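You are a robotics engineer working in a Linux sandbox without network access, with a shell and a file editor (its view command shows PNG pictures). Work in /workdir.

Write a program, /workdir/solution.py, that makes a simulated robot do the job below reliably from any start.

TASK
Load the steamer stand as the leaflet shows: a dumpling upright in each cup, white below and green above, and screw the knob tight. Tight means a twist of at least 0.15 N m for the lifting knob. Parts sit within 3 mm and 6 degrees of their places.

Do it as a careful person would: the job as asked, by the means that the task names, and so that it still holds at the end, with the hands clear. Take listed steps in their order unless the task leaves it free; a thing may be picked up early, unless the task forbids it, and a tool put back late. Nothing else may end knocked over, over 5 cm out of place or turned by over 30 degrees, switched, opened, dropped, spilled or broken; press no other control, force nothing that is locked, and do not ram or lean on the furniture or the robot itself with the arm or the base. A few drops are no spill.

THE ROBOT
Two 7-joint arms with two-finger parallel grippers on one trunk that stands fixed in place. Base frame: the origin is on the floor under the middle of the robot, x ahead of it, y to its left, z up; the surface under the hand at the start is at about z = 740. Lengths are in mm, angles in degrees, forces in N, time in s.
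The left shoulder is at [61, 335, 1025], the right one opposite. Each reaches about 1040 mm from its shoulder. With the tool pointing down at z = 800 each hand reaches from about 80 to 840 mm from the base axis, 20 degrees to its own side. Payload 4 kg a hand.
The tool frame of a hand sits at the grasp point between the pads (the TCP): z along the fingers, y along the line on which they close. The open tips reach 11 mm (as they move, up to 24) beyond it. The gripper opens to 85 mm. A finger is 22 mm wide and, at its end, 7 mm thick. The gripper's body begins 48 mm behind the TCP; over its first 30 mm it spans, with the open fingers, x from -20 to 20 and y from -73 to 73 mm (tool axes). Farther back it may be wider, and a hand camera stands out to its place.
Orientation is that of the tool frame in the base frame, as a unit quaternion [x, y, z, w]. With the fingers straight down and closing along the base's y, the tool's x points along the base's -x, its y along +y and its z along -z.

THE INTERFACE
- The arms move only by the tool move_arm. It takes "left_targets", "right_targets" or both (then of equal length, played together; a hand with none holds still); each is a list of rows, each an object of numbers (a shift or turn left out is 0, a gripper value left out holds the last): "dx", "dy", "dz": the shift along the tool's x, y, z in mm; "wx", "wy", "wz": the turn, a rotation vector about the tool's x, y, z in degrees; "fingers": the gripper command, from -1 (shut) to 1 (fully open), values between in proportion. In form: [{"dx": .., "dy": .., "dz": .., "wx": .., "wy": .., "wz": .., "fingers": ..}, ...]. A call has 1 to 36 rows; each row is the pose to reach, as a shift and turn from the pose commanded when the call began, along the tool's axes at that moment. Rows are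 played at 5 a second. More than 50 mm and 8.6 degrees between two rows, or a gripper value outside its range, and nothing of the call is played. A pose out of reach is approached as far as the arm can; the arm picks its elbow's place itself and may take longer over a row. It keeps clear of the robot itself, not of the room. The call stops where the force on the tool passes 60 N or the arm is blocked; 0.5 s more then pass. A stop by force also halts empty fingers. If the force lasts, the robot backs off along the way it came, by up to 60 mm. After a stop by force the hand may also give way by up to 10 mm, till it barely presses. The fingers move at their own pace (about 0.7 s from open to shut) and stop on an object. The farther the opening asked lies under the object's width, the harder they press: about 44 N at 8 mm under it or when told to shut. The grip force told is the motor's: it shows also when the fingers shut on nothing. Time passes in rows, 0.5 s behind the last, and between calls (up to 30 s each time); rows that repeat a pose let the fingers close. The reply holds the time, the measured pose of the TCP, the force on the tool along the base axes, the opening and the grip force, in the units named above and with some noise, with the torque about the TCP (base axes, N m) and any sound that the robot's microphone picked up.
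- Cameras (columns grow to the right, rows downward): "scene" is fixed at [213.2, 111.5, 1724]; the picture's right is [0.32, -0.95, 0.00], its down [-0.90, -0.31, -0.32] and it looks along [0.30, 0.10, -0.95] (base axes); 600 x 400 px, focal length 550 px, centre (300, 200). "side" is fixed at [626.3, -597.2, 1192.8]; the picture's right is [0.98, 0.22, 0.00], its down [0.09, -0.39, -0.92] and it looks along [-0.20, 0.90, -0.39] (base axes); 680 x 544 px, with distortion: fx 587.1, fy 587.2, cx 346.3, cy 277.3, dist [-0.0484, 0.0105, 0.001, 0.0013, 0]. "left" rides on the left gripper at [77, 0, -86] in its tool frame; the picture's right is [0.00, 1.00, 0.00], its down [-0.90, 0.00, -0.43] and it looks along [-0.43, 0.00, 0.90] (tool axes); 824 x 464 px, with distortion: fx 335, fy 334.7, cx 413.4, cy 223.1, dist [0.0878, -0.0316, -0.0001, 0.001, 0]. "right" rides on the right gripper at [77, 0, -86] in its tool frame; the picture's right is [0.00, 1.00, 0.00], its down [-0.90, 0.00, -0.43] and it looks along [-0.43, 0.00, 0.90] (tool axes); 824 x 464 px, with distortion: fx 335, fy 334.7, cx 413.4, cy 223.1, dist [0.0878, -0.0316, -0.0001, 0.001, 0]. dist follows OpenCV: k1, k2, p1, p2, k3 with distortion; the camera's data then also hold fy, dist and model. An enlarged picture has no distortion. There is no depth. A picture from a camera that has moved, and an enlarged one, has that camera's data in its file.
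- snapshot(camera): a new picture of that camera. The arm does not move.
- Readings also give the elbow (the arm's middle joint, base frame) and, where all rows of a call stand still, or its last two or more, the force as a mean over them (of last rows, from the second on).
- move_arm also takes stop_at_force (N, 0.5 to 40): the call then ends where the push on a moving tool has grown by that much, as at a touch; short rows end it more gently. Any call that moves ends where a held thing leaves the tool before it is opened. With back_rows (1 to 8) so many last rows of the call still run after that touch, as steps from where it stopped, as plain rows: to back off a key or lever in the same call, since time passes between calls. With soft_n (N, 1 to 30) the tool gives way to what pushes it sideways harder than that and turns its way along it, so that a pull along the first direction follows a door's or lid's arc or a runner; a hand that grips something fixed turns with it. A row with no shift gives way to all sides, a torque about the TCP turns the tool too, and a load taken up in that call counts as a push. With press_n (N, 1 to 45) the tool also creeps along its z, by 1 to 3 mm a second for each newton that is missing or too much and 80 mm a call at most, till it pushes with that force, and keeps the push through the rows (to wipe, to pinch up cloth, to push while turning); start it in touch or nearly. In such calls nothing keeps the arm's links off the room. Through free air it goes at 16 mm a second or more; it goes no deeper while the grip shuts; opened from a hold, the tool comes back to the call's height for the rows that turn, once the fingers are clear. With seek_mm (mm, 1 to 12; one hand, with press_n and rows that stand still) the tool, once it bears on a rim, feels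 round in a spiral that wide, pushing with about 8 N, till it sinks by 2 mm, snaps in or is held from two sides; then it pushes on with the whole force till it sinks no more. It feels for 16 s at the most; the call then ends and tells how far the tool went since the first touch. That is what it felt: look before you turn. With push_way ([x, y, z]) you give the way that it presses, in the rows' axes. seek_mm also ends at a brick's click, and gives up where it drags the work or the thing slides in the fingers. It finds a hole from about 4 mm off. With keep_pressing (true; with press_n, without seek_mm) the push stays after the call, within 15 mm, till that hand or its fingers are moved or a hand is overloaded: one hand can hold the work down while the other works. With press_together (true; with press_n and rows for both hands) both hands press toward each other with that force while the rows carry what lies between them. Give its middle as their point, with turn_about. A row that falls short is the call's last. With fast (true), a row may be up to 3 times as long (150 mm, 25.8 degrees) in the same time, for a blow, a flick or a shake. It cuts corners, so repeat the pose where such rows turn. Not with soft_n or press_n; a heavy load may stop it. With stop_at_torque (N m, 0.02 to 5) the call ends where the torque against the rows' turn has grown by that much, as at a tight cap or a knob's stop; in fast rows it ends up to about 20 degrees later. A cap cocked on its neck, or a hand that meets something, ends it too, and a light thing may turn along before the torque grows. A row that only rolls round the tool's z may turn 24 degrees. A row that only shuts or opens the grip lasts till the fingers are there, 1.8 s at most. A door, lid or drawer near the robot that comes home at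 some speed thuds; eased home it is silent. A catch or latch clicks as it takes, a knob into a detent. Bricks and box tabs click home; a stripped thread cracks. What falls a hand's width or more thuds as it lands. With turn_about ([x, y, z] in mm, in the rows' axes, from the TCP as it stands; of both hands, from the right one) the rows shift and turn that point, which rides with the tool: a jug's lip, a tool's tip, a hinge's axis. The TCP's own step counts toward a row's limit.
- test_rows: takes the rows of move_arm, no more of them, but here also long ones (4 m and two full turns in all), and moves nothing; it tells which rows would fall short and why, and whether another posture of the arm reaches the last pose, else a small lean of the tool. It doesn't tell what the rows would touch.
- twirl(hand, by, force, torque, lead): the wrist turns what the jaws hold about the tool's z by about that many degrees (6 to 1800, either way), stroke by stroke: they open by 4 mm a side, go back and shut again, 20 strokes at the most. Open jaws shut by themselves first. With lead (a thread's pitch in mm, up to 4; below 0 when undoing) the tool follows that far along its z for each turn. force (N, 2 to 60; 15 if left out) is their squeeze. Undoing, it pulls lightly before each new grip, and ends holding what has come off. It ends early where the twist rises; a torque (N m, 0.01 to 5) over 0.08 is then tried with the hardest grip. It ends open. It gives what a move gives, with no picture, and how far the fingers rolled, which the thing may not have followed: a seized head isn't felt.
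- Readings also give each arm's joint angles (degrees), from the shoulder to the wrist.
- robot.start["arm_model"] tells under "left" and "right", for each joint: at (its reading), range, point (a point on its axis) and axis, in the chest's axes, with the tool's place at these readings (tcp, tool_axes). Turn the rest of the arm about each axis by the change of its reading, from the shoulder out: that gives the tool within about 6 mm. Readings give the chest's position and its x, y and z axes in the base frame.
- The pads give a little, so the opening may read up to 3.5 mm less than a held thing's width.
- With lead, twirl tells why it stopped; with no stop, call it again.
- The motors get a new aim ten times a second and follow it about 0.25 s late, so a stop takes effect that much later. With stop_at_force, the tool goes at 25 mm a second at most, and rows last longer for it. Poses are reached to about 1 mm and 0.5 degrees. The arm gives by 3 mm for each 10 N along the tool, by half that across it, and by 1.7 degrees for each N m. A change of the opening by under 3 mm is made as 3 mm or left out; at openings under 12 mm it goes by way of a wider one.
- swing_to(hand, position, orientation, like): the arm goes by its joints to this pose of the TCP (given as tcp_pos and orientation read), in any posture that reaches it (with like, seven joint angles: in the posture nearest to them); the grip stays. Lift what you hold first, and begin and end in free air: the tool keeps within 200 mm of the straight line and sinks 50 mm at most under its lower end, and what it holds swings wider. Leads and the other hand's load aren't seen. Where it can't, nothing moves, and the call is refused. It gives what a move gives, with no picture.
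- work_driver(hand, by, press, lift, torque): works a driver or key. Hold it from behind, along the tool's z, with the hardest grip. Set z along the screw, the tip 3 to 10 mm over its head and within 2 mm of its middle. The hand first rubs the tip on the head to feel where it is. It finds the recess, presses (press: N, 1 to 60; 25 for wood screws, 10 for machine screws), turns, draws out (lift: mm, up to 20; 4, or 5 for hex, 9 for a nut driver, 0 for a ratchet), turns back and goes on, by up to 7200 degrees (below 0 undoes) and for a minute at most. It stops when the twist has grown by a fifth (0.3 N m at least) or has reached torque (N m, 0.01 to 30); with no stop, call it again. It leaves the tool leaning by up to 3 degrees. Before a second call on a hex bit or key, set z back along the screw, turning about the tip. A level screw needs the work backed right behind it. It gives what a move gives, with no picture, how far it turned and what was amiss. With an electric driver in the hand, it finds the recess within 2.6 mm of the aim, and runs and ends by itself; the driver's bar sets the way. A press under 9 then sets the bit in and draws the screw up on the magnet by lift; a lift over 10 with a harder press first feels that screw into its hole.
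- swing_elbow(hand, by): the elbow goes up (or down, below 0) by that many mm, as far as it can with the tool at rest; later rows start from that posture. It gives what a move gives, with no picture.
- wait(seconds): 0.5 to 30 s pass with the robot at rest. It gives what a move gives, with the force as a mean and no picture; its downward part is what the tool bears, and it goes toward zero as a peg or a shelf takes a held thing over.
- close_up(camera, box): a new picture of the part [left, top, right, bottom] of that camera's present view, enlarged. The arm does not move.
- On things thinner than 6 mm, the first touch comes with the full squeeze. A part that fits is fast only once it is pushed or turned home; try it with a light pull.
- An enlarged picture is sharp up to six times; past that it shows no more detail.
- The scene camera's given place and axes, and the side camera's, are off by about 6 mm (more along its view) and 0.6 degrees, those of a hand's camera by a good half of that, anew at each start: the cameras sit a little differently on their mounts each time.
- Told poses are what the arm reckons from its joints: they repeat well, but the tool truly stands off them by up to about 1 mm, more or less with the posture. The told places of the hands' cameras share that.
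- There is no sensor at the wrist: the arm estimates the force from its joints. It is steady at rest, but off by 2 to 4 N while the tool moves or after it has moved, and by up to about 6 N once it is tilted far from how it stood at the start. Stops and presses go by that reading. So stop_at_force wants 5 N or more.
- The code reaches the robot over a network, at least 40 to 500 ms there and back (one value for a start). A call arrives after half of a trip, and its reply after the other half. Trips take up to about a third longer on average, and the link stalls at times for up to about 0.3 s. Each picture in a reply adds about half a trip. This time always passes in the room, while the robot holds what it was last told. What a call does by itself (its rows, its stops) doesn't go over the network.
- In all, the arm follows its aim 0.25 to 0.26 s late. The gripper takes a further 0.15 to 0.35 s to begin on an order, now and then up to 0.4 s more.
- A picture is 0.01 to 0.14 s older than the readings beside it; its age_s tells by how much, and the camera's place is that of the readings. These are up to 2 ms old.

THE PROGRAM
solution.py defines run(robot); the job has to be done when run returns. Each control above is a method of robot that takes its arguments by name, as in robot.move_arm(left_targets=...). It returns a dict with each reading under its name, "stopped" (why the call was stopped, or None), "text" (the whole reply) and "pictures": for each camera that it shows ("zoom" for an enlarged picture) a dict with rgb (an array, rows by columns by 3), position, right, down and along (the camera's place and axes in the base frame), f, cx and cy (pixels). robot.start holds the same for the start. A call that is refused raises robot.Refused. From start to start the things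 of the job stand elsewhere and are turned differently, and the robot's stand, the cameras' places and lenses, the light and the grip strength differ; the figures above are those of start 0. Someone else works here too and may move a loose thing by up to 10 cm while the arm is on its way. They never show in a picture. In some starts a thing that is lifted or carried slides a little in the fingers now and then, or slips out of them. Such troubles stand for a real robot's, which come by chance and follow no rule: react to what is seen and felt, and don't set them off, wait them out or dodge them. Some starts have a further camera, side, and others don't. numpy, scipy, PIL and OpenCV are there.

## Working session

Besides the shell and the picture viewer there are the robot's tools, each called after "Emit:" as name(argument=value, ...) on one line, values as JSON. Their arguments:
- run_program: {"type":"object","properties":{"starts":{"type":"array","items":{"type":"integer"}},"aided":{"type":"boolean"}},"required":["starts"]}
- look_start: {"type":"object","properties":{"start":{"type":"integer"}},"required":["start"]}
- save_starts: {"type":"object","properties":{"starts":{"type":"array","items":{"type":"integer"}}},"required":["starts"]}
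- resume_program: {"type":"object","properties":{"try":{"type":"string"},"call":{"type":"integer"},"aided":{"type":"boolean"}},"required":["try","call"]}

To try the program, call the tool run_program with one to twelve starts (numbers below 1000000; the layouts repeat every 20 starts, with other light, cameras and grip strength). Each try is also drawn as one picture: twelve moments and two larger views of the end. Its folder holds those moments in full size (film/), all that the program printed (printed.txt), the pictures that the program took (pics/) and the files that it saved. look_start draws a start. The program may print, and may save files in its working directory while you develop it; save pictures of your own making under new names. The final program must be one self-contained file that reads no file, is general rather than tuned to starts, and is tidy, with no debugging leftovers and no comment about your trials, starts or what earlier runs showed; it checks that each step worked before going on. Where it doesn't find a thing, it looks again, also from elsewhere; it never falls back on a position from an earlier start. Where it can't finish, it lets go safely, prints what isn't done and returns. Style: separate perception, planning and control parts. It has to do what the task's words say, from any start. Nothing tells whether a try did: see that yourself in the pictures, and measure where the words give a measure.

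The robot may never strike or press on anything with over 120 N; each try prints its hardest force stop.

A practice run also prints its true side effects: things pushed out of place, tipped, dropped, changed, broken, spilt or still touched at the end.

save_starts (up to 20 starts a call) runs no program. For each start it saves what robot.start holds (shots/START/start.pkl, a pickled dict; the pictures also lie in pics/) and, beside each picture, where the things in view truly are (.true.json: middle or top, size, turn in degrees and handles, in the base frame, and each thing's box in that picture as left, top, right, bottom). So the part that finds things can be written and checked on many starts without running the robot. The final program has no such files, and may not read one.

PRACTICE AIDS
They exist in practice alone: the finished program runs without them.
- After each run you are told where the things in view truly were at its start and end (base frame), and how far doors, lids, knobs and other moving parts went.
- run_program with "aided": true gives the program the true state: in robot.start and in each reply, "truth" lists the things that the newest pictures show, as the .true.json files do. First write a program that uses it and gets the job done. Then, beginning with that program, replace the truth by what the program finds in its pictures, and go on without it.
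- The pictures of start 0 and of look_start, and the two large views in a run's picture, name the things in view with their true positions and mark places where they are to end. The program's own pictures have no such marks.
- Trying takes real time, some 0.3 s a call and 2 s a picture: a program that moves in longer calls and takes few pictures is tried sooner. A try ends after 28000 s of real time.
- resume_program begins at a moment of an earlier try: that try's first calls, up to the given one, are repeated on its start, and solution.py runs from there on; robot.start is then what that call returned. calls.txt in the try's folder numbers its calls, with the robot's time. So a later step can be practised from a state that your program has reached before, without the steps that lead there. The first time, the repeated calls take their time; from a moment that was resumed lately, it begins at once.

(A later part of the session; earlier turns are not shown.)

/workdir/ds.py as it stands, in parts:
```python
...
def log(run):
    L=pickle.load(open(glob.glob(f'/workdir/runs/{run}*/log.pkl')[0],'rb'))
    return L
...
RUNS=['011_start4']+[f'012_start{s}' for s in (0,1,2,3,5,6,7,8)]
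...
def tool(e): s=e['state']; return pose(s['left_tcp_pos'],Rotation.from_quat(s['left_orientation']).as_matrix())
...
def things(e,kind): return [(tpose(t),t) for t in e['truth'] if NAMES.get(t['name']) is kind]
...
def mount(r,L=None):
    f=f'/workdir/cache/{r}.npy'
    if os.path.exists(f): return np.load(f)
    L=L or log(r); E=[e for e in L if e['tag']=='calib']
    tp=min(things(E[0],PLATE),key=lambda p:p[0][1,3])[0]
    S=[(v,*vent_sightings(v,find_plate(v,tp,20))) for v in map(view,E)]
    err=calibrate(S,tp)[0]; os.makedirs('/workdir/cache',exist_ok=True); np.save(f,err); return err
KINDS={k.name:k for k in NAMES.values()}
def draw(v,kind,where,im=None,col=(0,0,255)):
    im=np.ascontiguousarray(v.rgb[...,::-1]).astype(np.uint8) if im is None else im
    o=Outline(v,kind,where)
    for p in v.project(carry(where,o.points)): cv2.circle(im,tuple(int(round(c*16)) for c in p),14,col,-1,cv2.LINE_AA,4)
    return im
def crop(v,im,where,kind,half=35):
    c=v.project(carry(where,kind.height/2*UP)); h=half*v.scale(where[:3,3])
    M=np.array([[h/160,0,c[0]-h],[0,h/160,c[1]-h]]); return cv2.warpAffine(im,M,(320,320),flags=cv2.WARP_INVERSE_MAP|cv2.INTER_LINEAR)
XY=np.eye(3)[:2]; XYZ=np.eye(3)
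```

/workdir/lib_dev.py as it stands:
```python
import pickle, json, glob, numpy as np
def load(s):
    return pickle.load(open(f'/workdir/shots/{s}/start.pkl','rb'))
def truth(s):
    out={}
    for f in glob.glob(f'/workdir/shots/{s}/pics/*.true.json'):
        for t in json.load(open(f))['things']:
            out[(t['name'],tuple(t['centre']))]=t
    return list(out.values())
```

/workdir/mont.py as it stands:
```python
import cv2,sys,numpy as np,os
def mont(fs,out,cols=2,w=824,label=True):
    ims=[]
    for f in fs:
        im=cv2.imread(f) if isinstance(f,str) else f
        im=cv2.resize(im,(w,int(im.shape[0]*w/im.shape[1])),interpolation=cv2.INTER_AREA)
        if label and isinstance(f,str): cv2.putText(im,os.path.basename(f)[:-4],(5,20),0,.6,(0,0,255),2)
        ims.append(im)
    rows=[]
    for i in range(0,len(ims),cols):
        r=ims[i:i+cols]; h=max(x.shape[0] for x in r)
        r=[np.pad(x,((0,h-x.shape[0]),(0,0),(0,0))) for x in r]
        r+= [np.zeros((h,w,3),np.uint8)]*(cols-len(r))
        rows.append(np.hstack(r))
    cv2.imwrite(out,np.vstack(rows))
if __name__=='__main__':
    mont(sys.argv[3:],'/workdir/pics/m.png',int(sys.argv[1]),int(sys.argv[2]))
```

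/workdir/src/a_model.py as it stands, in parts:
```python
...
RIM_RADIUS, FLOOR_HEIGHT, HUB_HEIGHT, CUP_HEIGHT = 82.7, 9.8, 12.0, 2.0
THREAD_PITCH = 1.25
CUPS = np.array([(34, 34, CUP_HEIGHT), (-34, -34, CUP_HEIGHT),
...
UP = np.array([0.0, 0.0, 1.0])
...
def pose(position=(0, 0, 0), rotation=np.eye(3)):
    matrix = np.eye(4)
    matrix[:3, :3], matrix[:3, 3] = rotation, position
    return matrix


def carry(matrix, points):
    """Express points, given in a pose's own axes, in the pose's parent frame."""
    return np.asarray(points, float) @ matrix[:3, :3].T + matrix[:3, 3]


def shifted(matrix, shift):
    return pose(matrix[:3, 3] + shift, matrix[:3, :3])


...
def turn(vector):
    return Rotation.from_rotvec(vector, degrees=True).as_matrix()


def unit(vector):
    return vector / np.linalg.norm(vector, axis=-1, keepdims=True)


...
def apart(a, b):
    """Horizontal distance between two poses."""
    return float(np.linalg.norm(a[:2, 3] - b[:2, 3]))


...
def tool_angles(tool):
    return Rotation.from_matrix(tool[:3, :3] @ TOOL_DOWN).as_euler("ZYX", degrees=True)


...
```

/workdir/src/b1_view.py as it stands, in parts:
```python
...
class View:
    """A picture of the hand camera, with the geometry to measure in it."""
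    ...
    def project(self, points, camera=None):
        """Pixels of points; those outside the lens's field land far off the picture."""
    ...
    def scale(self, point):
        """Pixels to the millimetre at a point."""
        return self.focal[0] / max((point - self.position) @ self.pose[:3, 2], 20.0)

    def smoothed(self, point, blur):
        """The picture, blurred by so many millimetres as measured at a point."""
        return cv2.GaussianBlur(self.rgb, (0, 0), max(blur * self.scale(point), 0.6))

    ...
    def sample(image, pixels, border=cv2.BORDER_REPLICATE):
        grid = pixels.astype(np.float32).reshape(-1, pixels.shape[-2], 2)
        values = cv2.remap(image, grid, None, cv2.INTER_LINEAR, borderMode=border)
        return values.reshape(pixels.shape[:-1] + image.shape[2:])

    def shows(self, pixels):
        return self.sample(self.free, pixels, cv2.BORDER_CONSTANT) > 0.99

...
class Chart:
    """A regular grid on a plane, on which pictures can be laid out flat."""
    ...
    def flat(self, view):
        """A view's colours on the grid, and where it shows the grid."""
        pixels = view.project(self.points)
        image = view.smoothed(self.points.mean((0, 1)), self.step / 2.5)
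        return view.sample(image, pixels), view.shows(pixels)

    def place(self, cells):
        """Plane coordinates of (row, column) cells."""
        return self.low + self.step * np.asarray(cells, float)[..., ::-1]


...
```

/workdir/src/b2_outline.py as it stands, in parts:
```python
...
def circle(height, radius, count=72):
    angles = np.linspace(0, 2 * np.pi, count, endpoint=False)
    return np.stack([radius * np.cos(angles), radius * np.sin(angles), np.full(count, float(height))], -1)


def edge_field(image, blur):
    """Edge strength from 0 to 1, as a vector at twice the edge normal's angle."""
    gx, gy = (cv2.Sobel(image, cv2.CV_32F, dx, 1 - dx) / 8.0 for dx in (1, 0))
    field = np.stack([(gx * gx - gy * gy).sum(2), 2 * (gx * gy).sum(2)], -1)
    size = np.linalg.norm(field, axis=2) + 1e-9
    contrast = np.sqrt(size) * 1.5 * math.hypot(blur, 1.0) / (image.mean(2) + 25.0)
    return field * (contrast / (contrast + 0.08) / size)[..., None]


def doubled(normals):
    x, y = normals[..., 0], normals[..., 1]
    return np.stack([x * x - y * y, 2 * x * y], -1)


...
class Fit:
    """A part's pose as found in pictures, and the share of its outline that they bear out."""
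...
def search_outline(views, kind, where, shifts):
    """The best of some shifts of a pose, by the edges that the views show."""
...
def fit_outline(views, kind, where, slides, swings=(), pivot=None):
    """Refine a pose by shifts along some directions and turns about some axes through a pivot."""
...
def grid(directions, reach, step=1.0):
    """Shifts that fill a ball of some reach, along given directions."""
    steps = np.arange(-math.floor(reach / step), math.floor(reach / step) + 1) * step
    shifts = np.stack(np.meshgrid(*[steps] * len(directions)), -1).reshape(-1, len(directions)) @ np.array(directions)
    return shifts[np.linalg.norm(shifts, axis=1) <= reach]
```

```bash
cd /workdir; cat > src/b3_pleats.py <<'E'


# ----- The lean of a dumpling, by its pleats ---------------------------------

def pleat_model():
    """Points on a dumpling's top, the way that creases run there, and the surface's normals."""
    knot = circle(30.0, 5.2, 48)
    points, runs, normals = [knot], [unit(np.cross(UP, knot))], [np.tile(UP, (48, 1))]
    for height, radius in ((26.5, 7.5), (25.0, 9.3), (23.0, 11.5), (21.0, 13.7)):
        outward = circle(0.0, 1.0, 36)
        points.append(circle(height, radius, 36))
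        runs.append(unit(outward - 0.9 * UP))
        normals.append(unit(0.9 * outward + UP))
    return np.vstack(points), np.vstack(runs), np.vstack(normals)


def fit_pleats(views, where, swings):
    """The best of some turns of a dumpling about its belly, by the creases that the views show."""
    points, runs, normals = pleat_model()
    belly = carry(where, BELLY)
    poses = pose(belly) @ np.stack([pose(rotation=swing) for swing in turn(swings)]) @ pose(-belly) @ where
    axes = poses[:, :3, :3].transpose(0, 2, 1)
    points, runs, normals = points @ axes + poses[:, None, :3, 3], runs @ axes, normals @ axes
    evidence, count = 0.0, 0.0
    for view in views:
        field = edge_field(view.smoothed(belly, 0.3), 0.3 * view.scale(belly), 0.03)
        pixels = view.project(points)
        along = unit(view.project(points + 0.5 * runs) - pixels + 1e-9)
        facing = np.clip(3.0 * (normals * unit(view.position - points)).sum(2) - 0.6, 0.0, 1.0) * view.shows(pixels)
        evidence = evidence - (facing * (view.sample(field, pixels) * doubled(along)).sum(2)).sum(1)
        count = count + facing.sum(1) + 0.15 * facing.shape[1]
    best = np.argmax(evidence / count)
    return Fit(poses[best], float(evidence[best] / count[best]))
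E
sed -i 's/def edge_field(image, blur):/def edge_field(image, blur, faint=0.08):/; s/contrast + 0.08) \/ size/contrast + faint) \/ size/' src/b2_outline.py
sed -i 's/^THREAD_PITCH = 1.25/THREAD_PITCH = 1.25\nBELLY = np.array([0.0, 0.0, 12.0])/' src/a_model.py
cat > t9.py <<'E'
from ds import *
import collections
from mont import mont
R=collections.defaultdict(list); rng=np.random.default_rng(0); bad=[]
for r in RUNS:
    L=log(r); err=mount(r,L)
    for i,e in enumerate(L):
        tag,_,name=e['tag'].partition(' ')
        if 'dump' not in name or tag not in('hoverzoom','placed','carried','lifted'): continue
        if r=='012_start0' and i>38: continue
        kind=KINDS[name]; T=tool(e); v=view(e,err); x,y,z=T[:3,:3].T
        if tag=='placed': tp=min(things(e,kind),key=lambda p:apart(p[0],T))[0]
        else: tp=min(things(e,kind),key=lambda p:np.linalg.norm(p[0][:3,3]-T[:3,3]))[0]
        if tag in('carried','lifted'):
            if e['state']['left_grasp_force']<.8: continue
            g=pose(tp[:3,3],turn(UP*tool_angles(T)[0]))@np.diag([1,(e['state']['left_width']+1.7)/40,1,1])
            g=search_outline([v],kind,shifted(g,x*rng.uniform(-4,4)),grid([x],8))
            f=fit_outline([v],kind,g,[x,y]); p=fit_pleats([v],f.pose,grid([y],30,1))
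            f=fit_outline([v],kind,p.pose,[x,y])
        else:
            g=search_outline([v],kind,shifted(tp,np.r_[rng.uniform(-4,4,2),0]),grid(XY,8))
            f=fit_outline([v],kind,g,XY); p=fit_pleats([v],f.pose,grid(XY,25,1.5))
            f=fit_outline([v],kind,p.pose,XY)
        d=(carry(f.pose,BELLY)-carry(tp,BELLY))@T[:3,:3]; a=np.degrees(unit(p.pose[:3,2])@T[:3,:2]-UP@T[:3,:2])
        R[name,tag].append(np.r_[d[:2],a,f.support,p.support])
        if np.abs(d).max()>2 or np.abs(a).max()>5: bad.append(crop(v,draw(v,kind,f.pose),f.pose,kind)); print(r,e['tag'],R[name,tag][-1].round(2))
for k,a in sorted(R.items()):
    a=np.array(a); print(k,len(a),'mean',np.round(a.mean(0),2),'sd',np.round(a.std(0),2),'max',np.round(np.abs(a[:,:4]).max(0),1),'minsup',a[:,4:].min(0).round(2))
if bad: mont(bad[:15],'pics/m.png',5,320)
E
time python3 t9.py
```

```text
012_start3 hoverzoom white dumpling [  0.72   0.27 -15.77   2.27   0.74   0.16]
012_start3 placed green dumpling [ 0.01 -2.18 -2.11  4.24  0.63  0.29]
012_start6 lifted white dumpling [  1.56   0.32 -12.45   0.     0.55   0.27]
012_start7 placed green dumpling [ 0.13 -2.24 -1.06  3.18  0.58  0.33]
012_start8 hoverzoom white dumpling [ -1.16   0.39 -17.21  -0.25   0.7    0.17]
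('green dumpling', 'carried') 27 mean [-0.09  0.04 -1.07  0.    0.74  0.31] sd [0.58 0.64 1.08 0.   0.04 0.04] max [1.3 1.5 4.  0. ] minsup [0.64 0.23]
('green dumpling', 'hoverzoom') 28 mean [-0.46  0.08 -1.22 -0.68  0.83  0.26] sd [0.49 0.62 0.16 0.52 0.01 0.04] max [1.6 1.4 1.4 1.3] minsup [0.81 0.17]
('green dumpling', 'lifted') 28 mean [-0.16  0.07 -1.68 -0.    0.73  0.33] sd [0.56 0.62 0.54 0.   0.04 0.03] max [1.6 1.3 3.  0. ] minsup [0.66 0.25]
('green dumpling', 'placed') 28 mean [ 0.15 -0.16 -1.32  0.04  0.72  0.29] sd [0.49 0.78 0.83 1.22 0.05 0.02] max [1.4 2.2 2.1 4.2] minsup [0.58 0.25]
('white dumpling', 'carried') 32 mean [-0.02  0.13 -1.58  0.    0.66  0.29] sd [0.51 0.6  0.98 0.   0.03 0.03] max [1.3 1.3 3.9 0. ] minsup [0.6  0.23]
('white dumpling', 'hoverzoom') 38 mean [-0.2   0.11 -1.87  0.24  0.86  0.25] sd [0.56 0.56 3.51 0.71 0.04 0.04] max [ 1.3  1.2 17.2  2.3] minsup [0.7  0.16]
('white dumpling', 'lifted') 31 mean [ 0.16 -0.04 -1.53  0.    0.75  0.3 ] sd [0.65 0.52 2.13 0.   0.06 0.03] max [ 1.6  1.3 12.4  0. ] minsup [0.55 0.26]
('white dumpling', 'placed') 32 mean [ 0.01 -0.06 -0.95 -0.43  0.72  0.28] sd [0.58 0.56 0.89 0.83 0.05 0.02] max [1.4 1.4 2.1 3.2] minsup [0.58 0.23]
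real	0m31.733s
user	0m30.774s
sys	0m0.791s
```

View /workdir/pics/m.png

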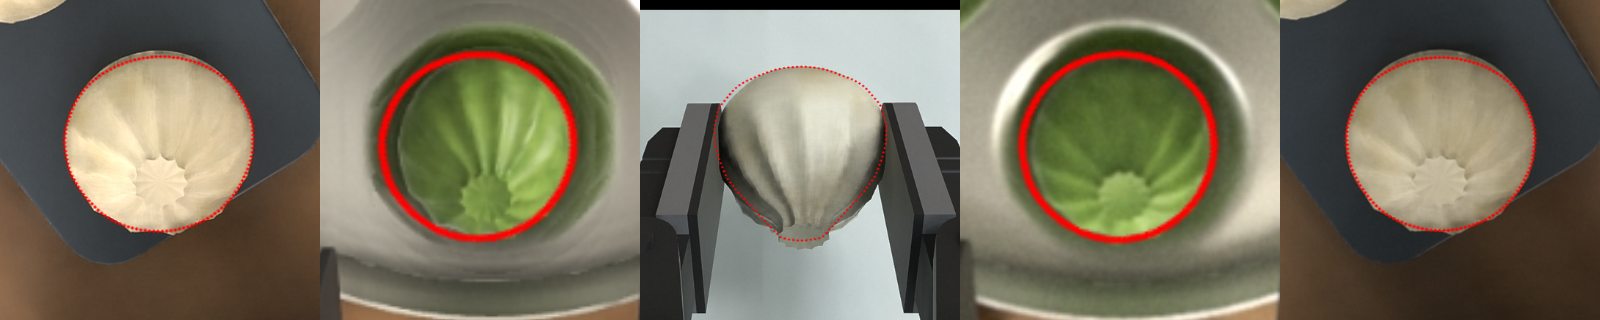

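```bash
cd /workdir; cat > src/b3_pleats.py <<'E'


# ----- The lean of a dumpling, by its pleats ---------------------------------

def fit_pleats(views, where, swings):
    """The best of some turns of a dumpling about its belly: that at which the pleats run round its axis."""
    points = np.stack([circle(height, radius) for height, radius in PLEATED_TOP])
    normals = unit(unit(points * (1, 1, 0)) * 0.9 + UP)
    belly = carry(where, BELLY)
    poses = pose(belly) @ np.stack([pose(rotation=swing) for swing in turn(swings)]) @ pose(-belly) @ where
    axes = poses[:, None, :3, :3].swapaxes(2, 3)
    points, normals = points @ axes + poses[:, None, None, :3, 3], normals @ axes
    rhythm, unrest = 0.0, 0.0
    for view in views:
        pixels = view.project(points)
        light = view.sample(np.log(view.smoothed(belly, 0.25).mean(2) + 20.0), pixels)
        facing = np.clip(3.0 * (normals * unit(view.position - points)).sum(3) - 0.3, 0.0, 1.0) * view.shows(pixels)
        ripple = facing * np.tanh((np.roll(light, 1, 2) - np.roll(light, -1, 2)) / 0.08)
        spectrum = np.abs(np.fft.rfft(ripple.mean(1))) ** 2 / ripple.shape[2] ** 2
        rhythm = rhythm + 2 * spectrum[:, PLEATS - 1:PLEATS + 2].sum(1)
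        unrest = unrest + (ripple ** 2).mean((1, 2)) + 0.02
    best = np.argmax(rhythm / unrest)
    return Fit(poses[best], float(rhythm[best] / unrest[best]))
E
sed -i 's/^BELLY = .*/&\nPLEATS, PLEATED_TOP = 12, ((27.2, 6.5), (26.2, 8.0), (25.0, 9.5), (23.7, 11.0), (22.5, 12.5), (21.3, 14.0))/' src/a_model.py
sed -i 's/def edge_field(image, blur, faint=0.08):/def edge_field(image, blur):/; s/contrast + faint) \/ size/contrast + 0.08) \/ size/' src/b2_outline.py
time python3 t9.py
```

```text
011_start4 carried white dumpling [-0.07  0.16  5.99  0.    0.66  0.13]
012_start1 carried white dumpling [-0.22 -0.24  6.98  0.    0.64  0.13]
012_start1 placed green dumpling [0.15 0.85 2.08 6.36 0.72 0.37]
012_start1 carried green dumpling [  1.16  -0.65 -13.86  -0.     0.59   0.12]
012_start3 lifted white dumpling [ 1.4   0.4  -9.95 -0.    0.62  0.19]
012_start3 carried white dumpling [ 0.62  0.24  6.98 -0.    0.69  0.14]
012_start3 hoverzoom white dumpling [-0.47 -0.35  5.96  5.99  0.78  0.32]
012_start3 carried white dumpling [  2.38  -0.79 -14.82  -0.     0.53   0.12]
012_start3 lifted green dumpling [  1.09  -0.57 -10.93  -0.     0.66   0.21]
012_start3 lifted green dumpling [ 1.12 -0.84 -6.98  0.    0.68  0.18]
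012_start3 placed green dumpling [-0.11 -1.74  4.23 10.52  0.64  0.33]
012_start3 carried green dumpling [  2.16  -0.25 -12.89   0.     0.6    0.14]
012_start3 carried green dumpling [  1.94   0.49 -12.88  -0.     0.65   0.18]
012_start5 carried white dumpling [-0.21 -0.65  7.97  0.    0.57  0.16]
012_start6 carried white dumpling [ 0.65 -0.41 -8.18  0.    0.62  0.2 ]
012_start6 lifted green dumpling [-0.09  1.2   5.99  0.    0.58  0.17]
012_start6 placed green dumpling [-0.41  0.62  2.12  6.35  0.73  0.37]
012_start6 carried green dumpling [-1.08  0.94  6.98 -0.    0.66  0.16]
012_start7 carried white dumpling [-0.41 -0.51  5.99  0.    0.63  0.15]
012_start7 carried green dumpling [  0.67  -1.18 -14.84   0.     0.62   0.13]
012_start7 placed green dumpling [ 0.13 -2.24 -1.06  3.18  0.58  0.55]
012_start8 carried white dumpling [  1.06   0.47 -14.83   0.     0.56   0.13]
012_start8 lifted white dumpling [ 0.87  0.6   5.99 -0.    0.66  0.27]
012_start8 carried white dumpling [-0.49  0.48  5.99 -0.    0.59  0.13]
012_start8 lifted green dumpling [ 1.27  1.03 -8.96 -0.    0.63  0.17]
012_start8 placed green dumpling [0.19 1.12 3.17 5.3  0.7  0.31]
012_start8 carried green dumpling [-0.72  0.9  -8.94 -0.    0.73  0.16]
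('green dumpling', 'carried') 27 mean [-0.01 -0.   -1.06 -0.    0.71  0.18] sd [0.82 0.63 6.05 0.   0.06 0.03] max [ 2.2  1.2 14.8  0. ] minsup [0.59 0.12]
('green dumpling', 'hoverzoom') 28 mean [-0.45  0.13 -1.1   0.41  0.83  0.54] sd [0.49 0.63 0.59 0.84 0.01 0.04] max [1.5 1.4 2.  1.3] minsup [0.8  0.47]
('green dumpling', 'lifted') 28 mean [-0.25  0.1   2.17  0.    0.68  0.2 ] sd [0.73 0.62 4.04 0.   0.05 0.03] max [ 1.8  1.3 10.9  0. ] minsup [0.58 0.16]
('green dumpling', 'placed') 28 mean [ 0.15 -0.07 -0.87  2.    0.71  0.46] sd [0.48 0.77 1.85 2.71 0.05 0.11] max [ 1.3  2.2  4.2 10.5] minsup [0.58 0.31]
('white dumpling', 'carried') 32 mean [-0.02  0.11  0.51  0.    0.65  0.18] sd [0.69 0.62 5.31 0.   0.04 0.04] max [ 2.4  1.4 14.8  0. ] minsup [0.53 0.12]
('white dumpling', 'hoverzoom') 38 mean [-0.16  0.13 -0.97  0.75  0.86  0.56] sd [0.58 0.55 1.41 1.25 0.02 0.1 ] max [1.3 1.2 6.  6. ] minsup [0.78 0.32]
('white dumpling', 'lifted') 31 mean [ 0.07 -0.03  0.32 -0.    0.74  0.2 ] sd [0.64 0.53 2.86 0.   0.05 0.04] max [1.4 1.3 9.9 0. ] minsup [0.61 0.11]
('white dumpling', 'placed') 32 mean [-0.02 -0.01 -1.19  0.46  0.72  0.6 ] sd [0.58 0.56 0.72 0.88 0.06 0.03] max [1.4 1.3 3.  3.2] minsup [0.58 0.55]
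real	0m27.694s
user	0m26.625s
sys	0m1.144s
```

```bash
cd /workdir; cat > src/b3_pleats.py <<'E'


# ----- The lean of a dumpling, by its pleats ---------------------------------

def pleat_model():
    """Points on a dumpling's top, the way that creases run there, and the surface's normals."""
    outward, level = circle(0.0, 1.0, 36), np.tile(UP, (36, 1))
    rings = [(circle(30.0, 5.2, 36), np.cross(UP, outward), level),
             (circle(30.0, 3.2, 36), outward, level)]
    rings += [(circle(height, radius, 36), unit(outward - 0.9 * UP), unit(0.9 * outward + UP))
              for height, radius in PLEATED_TOP]
    return [np.vstack(values) for values in zip(*rings)]


def fit_pleats(views, where, swings):
    """The best of some turns of a dumpling about its belly, by the creases that the views show."""
    points, runs, normals = pleat_model()
    belly = carry(where, BELLY)
    poses = pose(belly) @ np.stack([pose(rotation=swing) for swing in turn(swings)]) @ pose(-belly) @ where
    axes = poses[:, :3, :3].swapaxes(1, 2)
    points, runs, normals = points @ axes + poses[:, None, :3, 3], runs @ axes, normals @ axes
    evidence, count = 0.0, 0.0
    for view in views:
        field = edge_field(view.smoothed(belly, BLUR), BLUR * view.scale(belly), FAINT)
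        pixels = view.project(points)
        along = unit(view.project(points + 0.5 * runs) - pixels + 1e-9)
        facing = np.clip(3.0 * (normals * unit(view.position - points)).sum(2) - 0.6, 0.0, 1.0) * view.shows(pixels)
        evidence = evidence - (facing * (view.sample(field, pixels) * doubled(along)).sum(2)).sum(1)
        count = count + facing.sum(1) + 0.15 * facing.shape[1]
    best = np.argmax(evidence / count)
    return Fit(poses[best], float(evidence[best] / count[best]))
E
sed -i 's/def edge_field(image, blur):/def edge_field(image, blur, faint=0.08):/; s/contrast + 0.08) \/ size/contrast + faint) \/ size/' src/b2_outline.py
sed -i 's/^PLEATS, PLEATED_TOP = .*/PLEATED_TOP = ((26.8, 7.2), (25.6, 8.7), (24.3, 10.3), (22.8, 12.0), (21.3, 14.0))/' src/a_model.py
for p in "0.3,0.03" "0.25,0.01" "0.4,0.015"; do sed "s/^import collections/import collections, ds; ds.BLUR,ds.FAINT=$p/" t9.py > t9b.py; python3 t9b.py; done
```

```text
012_start3 placed green dumpling [-0.03 -2.09 -3.16  5.3   0.63  0.23]
012_start6 lifted white dumpling [ 0.61  0.94 -6.42  0.    0.55  0.25]
012_start6 carried white dumpling [  0.99  -0.31 -14.07   0.     0.59   0.22]
012_start7 placed green dumpling [ 0.13 -2.24 -1.06  3.18  0.58  0.27]
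012_start8 hoverzoom white dumpling [ -1.06   0.42 -14.52   1.57   0.7    0.14]
('green dumpling', 'carried') 27 mean [-0.09  0.04 -0.96  0.    0.74  0.28] sd [0.59 0.64 1.26 0.   0.04 0.03] max [1.3 1.5 3.  0. ] minsup [0.63 0.22]
('green dumpling', 'hoverzoom') 28 mean [-0.46  0.11 -1.35 -0.2   0.83  0.23] sd [0.48 0.61 0.57 0.8  0.01 0.04] max [1.6 1.4 2.1 1.3] minsup [0.8  0.16]
('green dumpling', 'lifted') 28 mean [-0.17  0.08 -1.53  0.    0.72  0.28] sd [0.59 0.62 1.15 0.   0.04 0.03] max [1.7 1.3 3.  0. ] minsup [0.64 0.21]
('green dumpling', 'placed') 28 mean [ 0.14 -0.15 -1.85  0.34  0.72  0.24] sd [0.49 0.77 0.97 1.3  0.05 0.02] max [1.4 2.2 3.2 5.3] minsup [0.58 0.17]
('white dumpling', 'carried') 32 mean [ 0.01  0.12 -1.9   0.    0.66  0.25] sd [0.55 0.61 2.42 0.   0.03 0.02] max [ 1.4  1.4 14.1  0. ] minsup [0.59 0.21]
('white dumpling', 'hoverzoom') 38 mean [-0.18  0.09 -1.52 -0.11  0.86  0.22] sd [0.59 0.56 2.22 0.72 0.03 0.04] max [ 1.3  1.2 14.5  1.6] minsup [0.7  0.14]
('white dumpling', 'lifted') 31 mean [ 0.14 -0.02 -1.49 -0.    0.74  0.27] sd [0.6  0.55 1.29 0.   0.06 0.02] max [1.4 1.3 6.4 0. ] minsup [0.55 0.22]
('white dumpling', 'placed') 32 mean [-0.   -0.04 -1.22 -0.23  0.72  0.21] sd [0.57 0.57 0.65 0.95 0.05 0.02] max [1.3 1.4 2.1 2.1] minsup [0.57 0.17]
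012_start1 lifted green dumpling [  1.18   0.48 -17.71  -0.     0.6    0.29]
012_start3 placed green dumpling [-0.03 -2.09 -3.16  5.3   0.63  0.26]
012_start6 lifted white dumpling [ 0.61  0.94 -6.42  0.    0.55  0.29]
012_start6 carried white dumpling [  0.99  -0.31 -14.07   0.     0.59   0.24]
012_start7 placed green dumpling [ 0.13 -2.24 -1.06  3.18  0.58  0.31]
012_start8 hoverzoom white dumpling [ -1.06   0.42 -14.52   1.57   0.7    0.18]
('green dumpling', 'carried') 27 mean [-0.08  0.04 -1.    0.    0.74  0.31] sd [0.59 0.63 1.58 0.   0.04 0.03] max [1.3 1.5 5.  0. ] minsup [0.62 0.26]
('green dumpling', 'hoverzoom') 28 mean [-0.46  0.11 -1.24 -0.16  0.83  0.26] sd [0.49 0.61 0.71 0.85 0.01 0.05] max [1.6 1.4 2.1 2. ] minsup [0.8  0.19]
('green dumpling', 'lifted') 28 mean [-0.13  0.07 -1.85 -0.    0.72  0.32] sd [0.64 0.61 3.34 0.   0.04 0.04] max [ 1.7  1.3 17.7  0. ] minsup [0.6  0.23]
('green dumpling', 'placed') 28 mean [ 0.14 -0.15 -1.82  0.3   0.72  0.27] sd [0.49 0.77 1.05 1.33 0.05 0.03] max [1.4 2.2 4.2 5.3] minsup [0.58 0.18]
('white dumpling', 'carried') 32 mean [ 0.01  0.12 -1.84  0.    0.66  0.28] sd [0.55 0.61 2.53 0.   0.03 0.03] max [ 1.4  1.4 14.1  0. ] minsup [0.59 0.23]
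('white dumpling', 'hoverzoom') 38 mean [-0.18  0.1  -1.4  -0.01  0.86  0.29] sd [0.59 0.57 2.25 0.78 0.03 0.04] max [ 1.3  1.2 14.5  1.6] minsup [0.7  0.18]
('white dumpling', 'lifted') 31 mean [ 0.13 -0.02 -1.3  -0.    0.74  0.3 ] sd [0.6  0.55 1.32 0.   0.06 0.03] max [1.4 1.3 6.4 0. ] minsup [0.55 0.24]
('white dumpling', 'placed') 32 mean [-0.01 -0.04 -1.29 -0.23  0.72  0.24] sd [0.58 0.57 0.63 0.95 0.05 0.02] max [1.4 1.4 2.1 2.1] minsup [0.58 0.19]
012_start3 placed green dumpling [-0.03 -2.09 -3.16  5.3   0.63  0.25]
012_start6 lifted white dumpling [ 1.28  0.53 -9.92 -0.    0.53  0.28]
012_start7 placed green dumpling [ 0.13 -2.24 -1.06  3.18  0.58  0.3 ]
012_start8 hoverzoom white dumpling [ -1.14   0.48 -15.77   2.3    0.71   0.17]
('green dumpling', 'carried') 27 mean [-0.09  0.04 -0.96  0.    0.74  0.31] sd [0.59 0.64 1.32 0.   0.04 0.04] max [1.3 1.5 3.  0. ] minsup [0.63 0.24]
('green dumpling', 'hoverzoom') 28 mean [-0.46  0.12 -1.49  0.06  0.83  0.26] sd [0.49 0.61 0.74 0.82 0.01 0.04] max [1.6 1.4 3.3 1.3] minsup [0.8  0.17]
('green dumpling', 'lifted') 28 mean [-0.13  0.07 -2.14  0.    0.72  0.33] sd [0.55 0.63 0.99 0.   0.04 0.03] max [1.6 1.3 4.  0. ] minsup [0.65 0.25]
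('green dumpling', 'placed') 28 mean [ 0.15 -0.15 -1.97  0.38  0.72  0.26] sd [0.49 0.77 1.19 1.34 0.05 0.03] max [1.4 2.2 4.2 5.3] minsup [0.58 0.18]
('white dumpling', 'carried') 32 mean [-0.01  0.13 -1.58  0.    0.66  0.28] sd [0.53 0.6  1.26 0.   0.03 0.04] max [1.4 1.4 4.6 0. ] minsup [0.61 0.2 ]
('white dumpling', 'hoverzoom') 38 mean [-0.18  0.1  -1.57 -0.03  0.86  0.27] sd [0.6  0.57 2.43 0.76 0.03 0.04] max [ 1.3  1.2 15.8  2.3] minsup [0.71 0.17]
('white dumpling', 'lifted') 31 mean [ 0.15 -0.04 -1.48 -0.    0.74  0.29] sd [0.65 0.53 1.92 0.   0.06 0.03] max [1.4 1.3 9.9 0. ] minsup [0.53 0.23]
('white dumpling', 'placed') 32 mean [-0.01 -0.04 -1.29 -0.23  0.72  0.23] sd [0.58 0.57 0.63 0.95 0.05 0.02] max [1.4 1.4 2.1 2.1] minsup [0.58 0.19]
```

```bash
cd /workdir; python3 - <<'E'
s=open('/workdir/src/b3_pleats.py').read()
s=s.replace("circle(30.0, 5.2, 36)","circle(29.3, 5.2, 36)").replace("BLUR","0.35").replace("FAINT","0.025")
open('/workdir/src/b3_pleats.py','w').write(s)
E
cat > t10.py <<'E'
from ds import *
import lib_dev as l
from mont import mont
def tint(rgb):
    log=np.log(rgb+8.0); return np.stack([log[...,0]-log[...,2],log[...,1]-(log[...,0]+log[...,2])/2],-1)
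ims=[]
for s in range(20):
    st=l.load(s); T=pose(st['left_tcp_pos'],Rotation.from_quat(st['left_orientation']).as_matrix())
    v=View(st['pictures']['left'],T,85,np.eye(4))
    ch=Chart(pose((0,0,740)),(150,-300),(900,800),3.)
    rgb,sh=ch.flat(v); t=tint(rgb)
    m=sh&(t[...,0]>.4)&(np.abs(t[...,1]-.03)<.15)
    ref=np.median(t[m],0); d=t-ref
    wood=sh&(np.abs(d[...,0])<.2)&(np.abs(d[...,1])<.08)
    wood=ndimage.binary_opening(wood,iterations=2)
    ys=np.flatnonzero(wood.sum(1)>8)
    print(s,ref.round(2),np.percentile(d[m],[2,10,90,98],axis=0).T.round(2).tolist(),ch.place([ys[-1],0])[1])
    im=rgb[...,::-1].astype(np.uint8)*sh[...,None]; im[wood&~ndimage.binary_erosion(wood)]=(0,0,255); ims.append(np.ascontiguousarray(im.transpose(1,0,2)[::-1,::-1]))
mont(ims,'pics/m.png',5,367)
E
python3 t10.py
```

```text
0 [0.62 0.06] [[-0.16, -0.07, 0.05, 0.09], [-0.03, -0.02, 0.02, 0.04]] 513.0
1 [0.57 0.05] [[-0.13, -0.07, 0.04, 0.07], [-0.03, -0.02, 0.02, 0.03]] 612.0
2 [0.51 0.04] [[-0.09, -0.06, 0.04, 0.06], [-0.03, -0.02, 0.02, 0.03]] 561.0
3 [0.61 0.02] [[-0.15, -0.07, 0.04, 0.06], [-0.03, -0.02, 0.02, 0.03]] 513.0
4 [0.59 0.04] [[-0.14, -0.06, 0.04, 0.07], [-0.03, -0.01, 0.02, 0.04]] 507.0
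5 [0.64 0.04] [[-0.17, -0.08, 0.04, 0.07], [-0.04, -0.02, 0.02, 0.03]] 513.0
6 [0.48 0.04] [[-0.07, -0.05, 0.04, 0.06], [-0.02, -0.02, 0.02, 0.03]] 513.0
7 [0.65 0.06] [[-0.2, -0.09, 0.04, 0.07], [-0.03, -0.02, 0.02, 0.03]] 618.0
8 [0.6  0.03] [[-0.15, -0.07, 0.04, 0.09], [-0.03, -0.02, 0.02, 0.03]] 510.0
9 [0.64 0.04] [[-0.17, -0.07, 0.04, 0.07], [-0.03, -0.02, 0.02, 0.03]] 513.0
10 [0.61 0.03] [[-0.18, -0.09, 0.04, 0.07], [-0.04, -0.03, 0.02, 0.03]] 510.0
11 [0.64 0.03] [[-0.16, -0.1, 0.04, 0.06], [-0.03, -0.02, 0.02, 0.03]] 513.0
12 [0.63 0.05] [[-0.15, -0.05, 0.05, 0.11], [-0.03, -0.01, 0.02, 0.03]] 516.0
13 [0.62 0.03] [[-0.16, -0.08, 0.04, 0.06], [-0.03, -0.02, 0.02, 0.03]] 516.0
14 [0.65 0.06] [[-0.18, -0.09, 0.05, 0.08], [-0.04, -0.02, 0.02, 0.04]] 615.0
15 [0.67 0.03] [[-0.2, -0.08, 0.05, 0.07], [-0.03, -0.02, 0.02, 0.03]] 507.0
16 [0.52 0.05] [[-0.1, -0.07, 0.04, 0.06], [-0.03, -0.02, 0.02, 0.03]] 516.0
17 [0.63 0.05] [[-0.17, -0.07, 0.04, 0.07], [-0.03, -0.02, 0.02, 0.03]] 516.0
18 [0.68 0.02] [[-0.2, -0.08, 0.04, 0.06], [-0.02, -0.01, 0.02, 0.03]] 513.0
19 [0.54 0.04] [[-0.11, -0.07, 0.04, 0.07], [-0.03, -0.02, 0.02, 0.03]] 504.0
```

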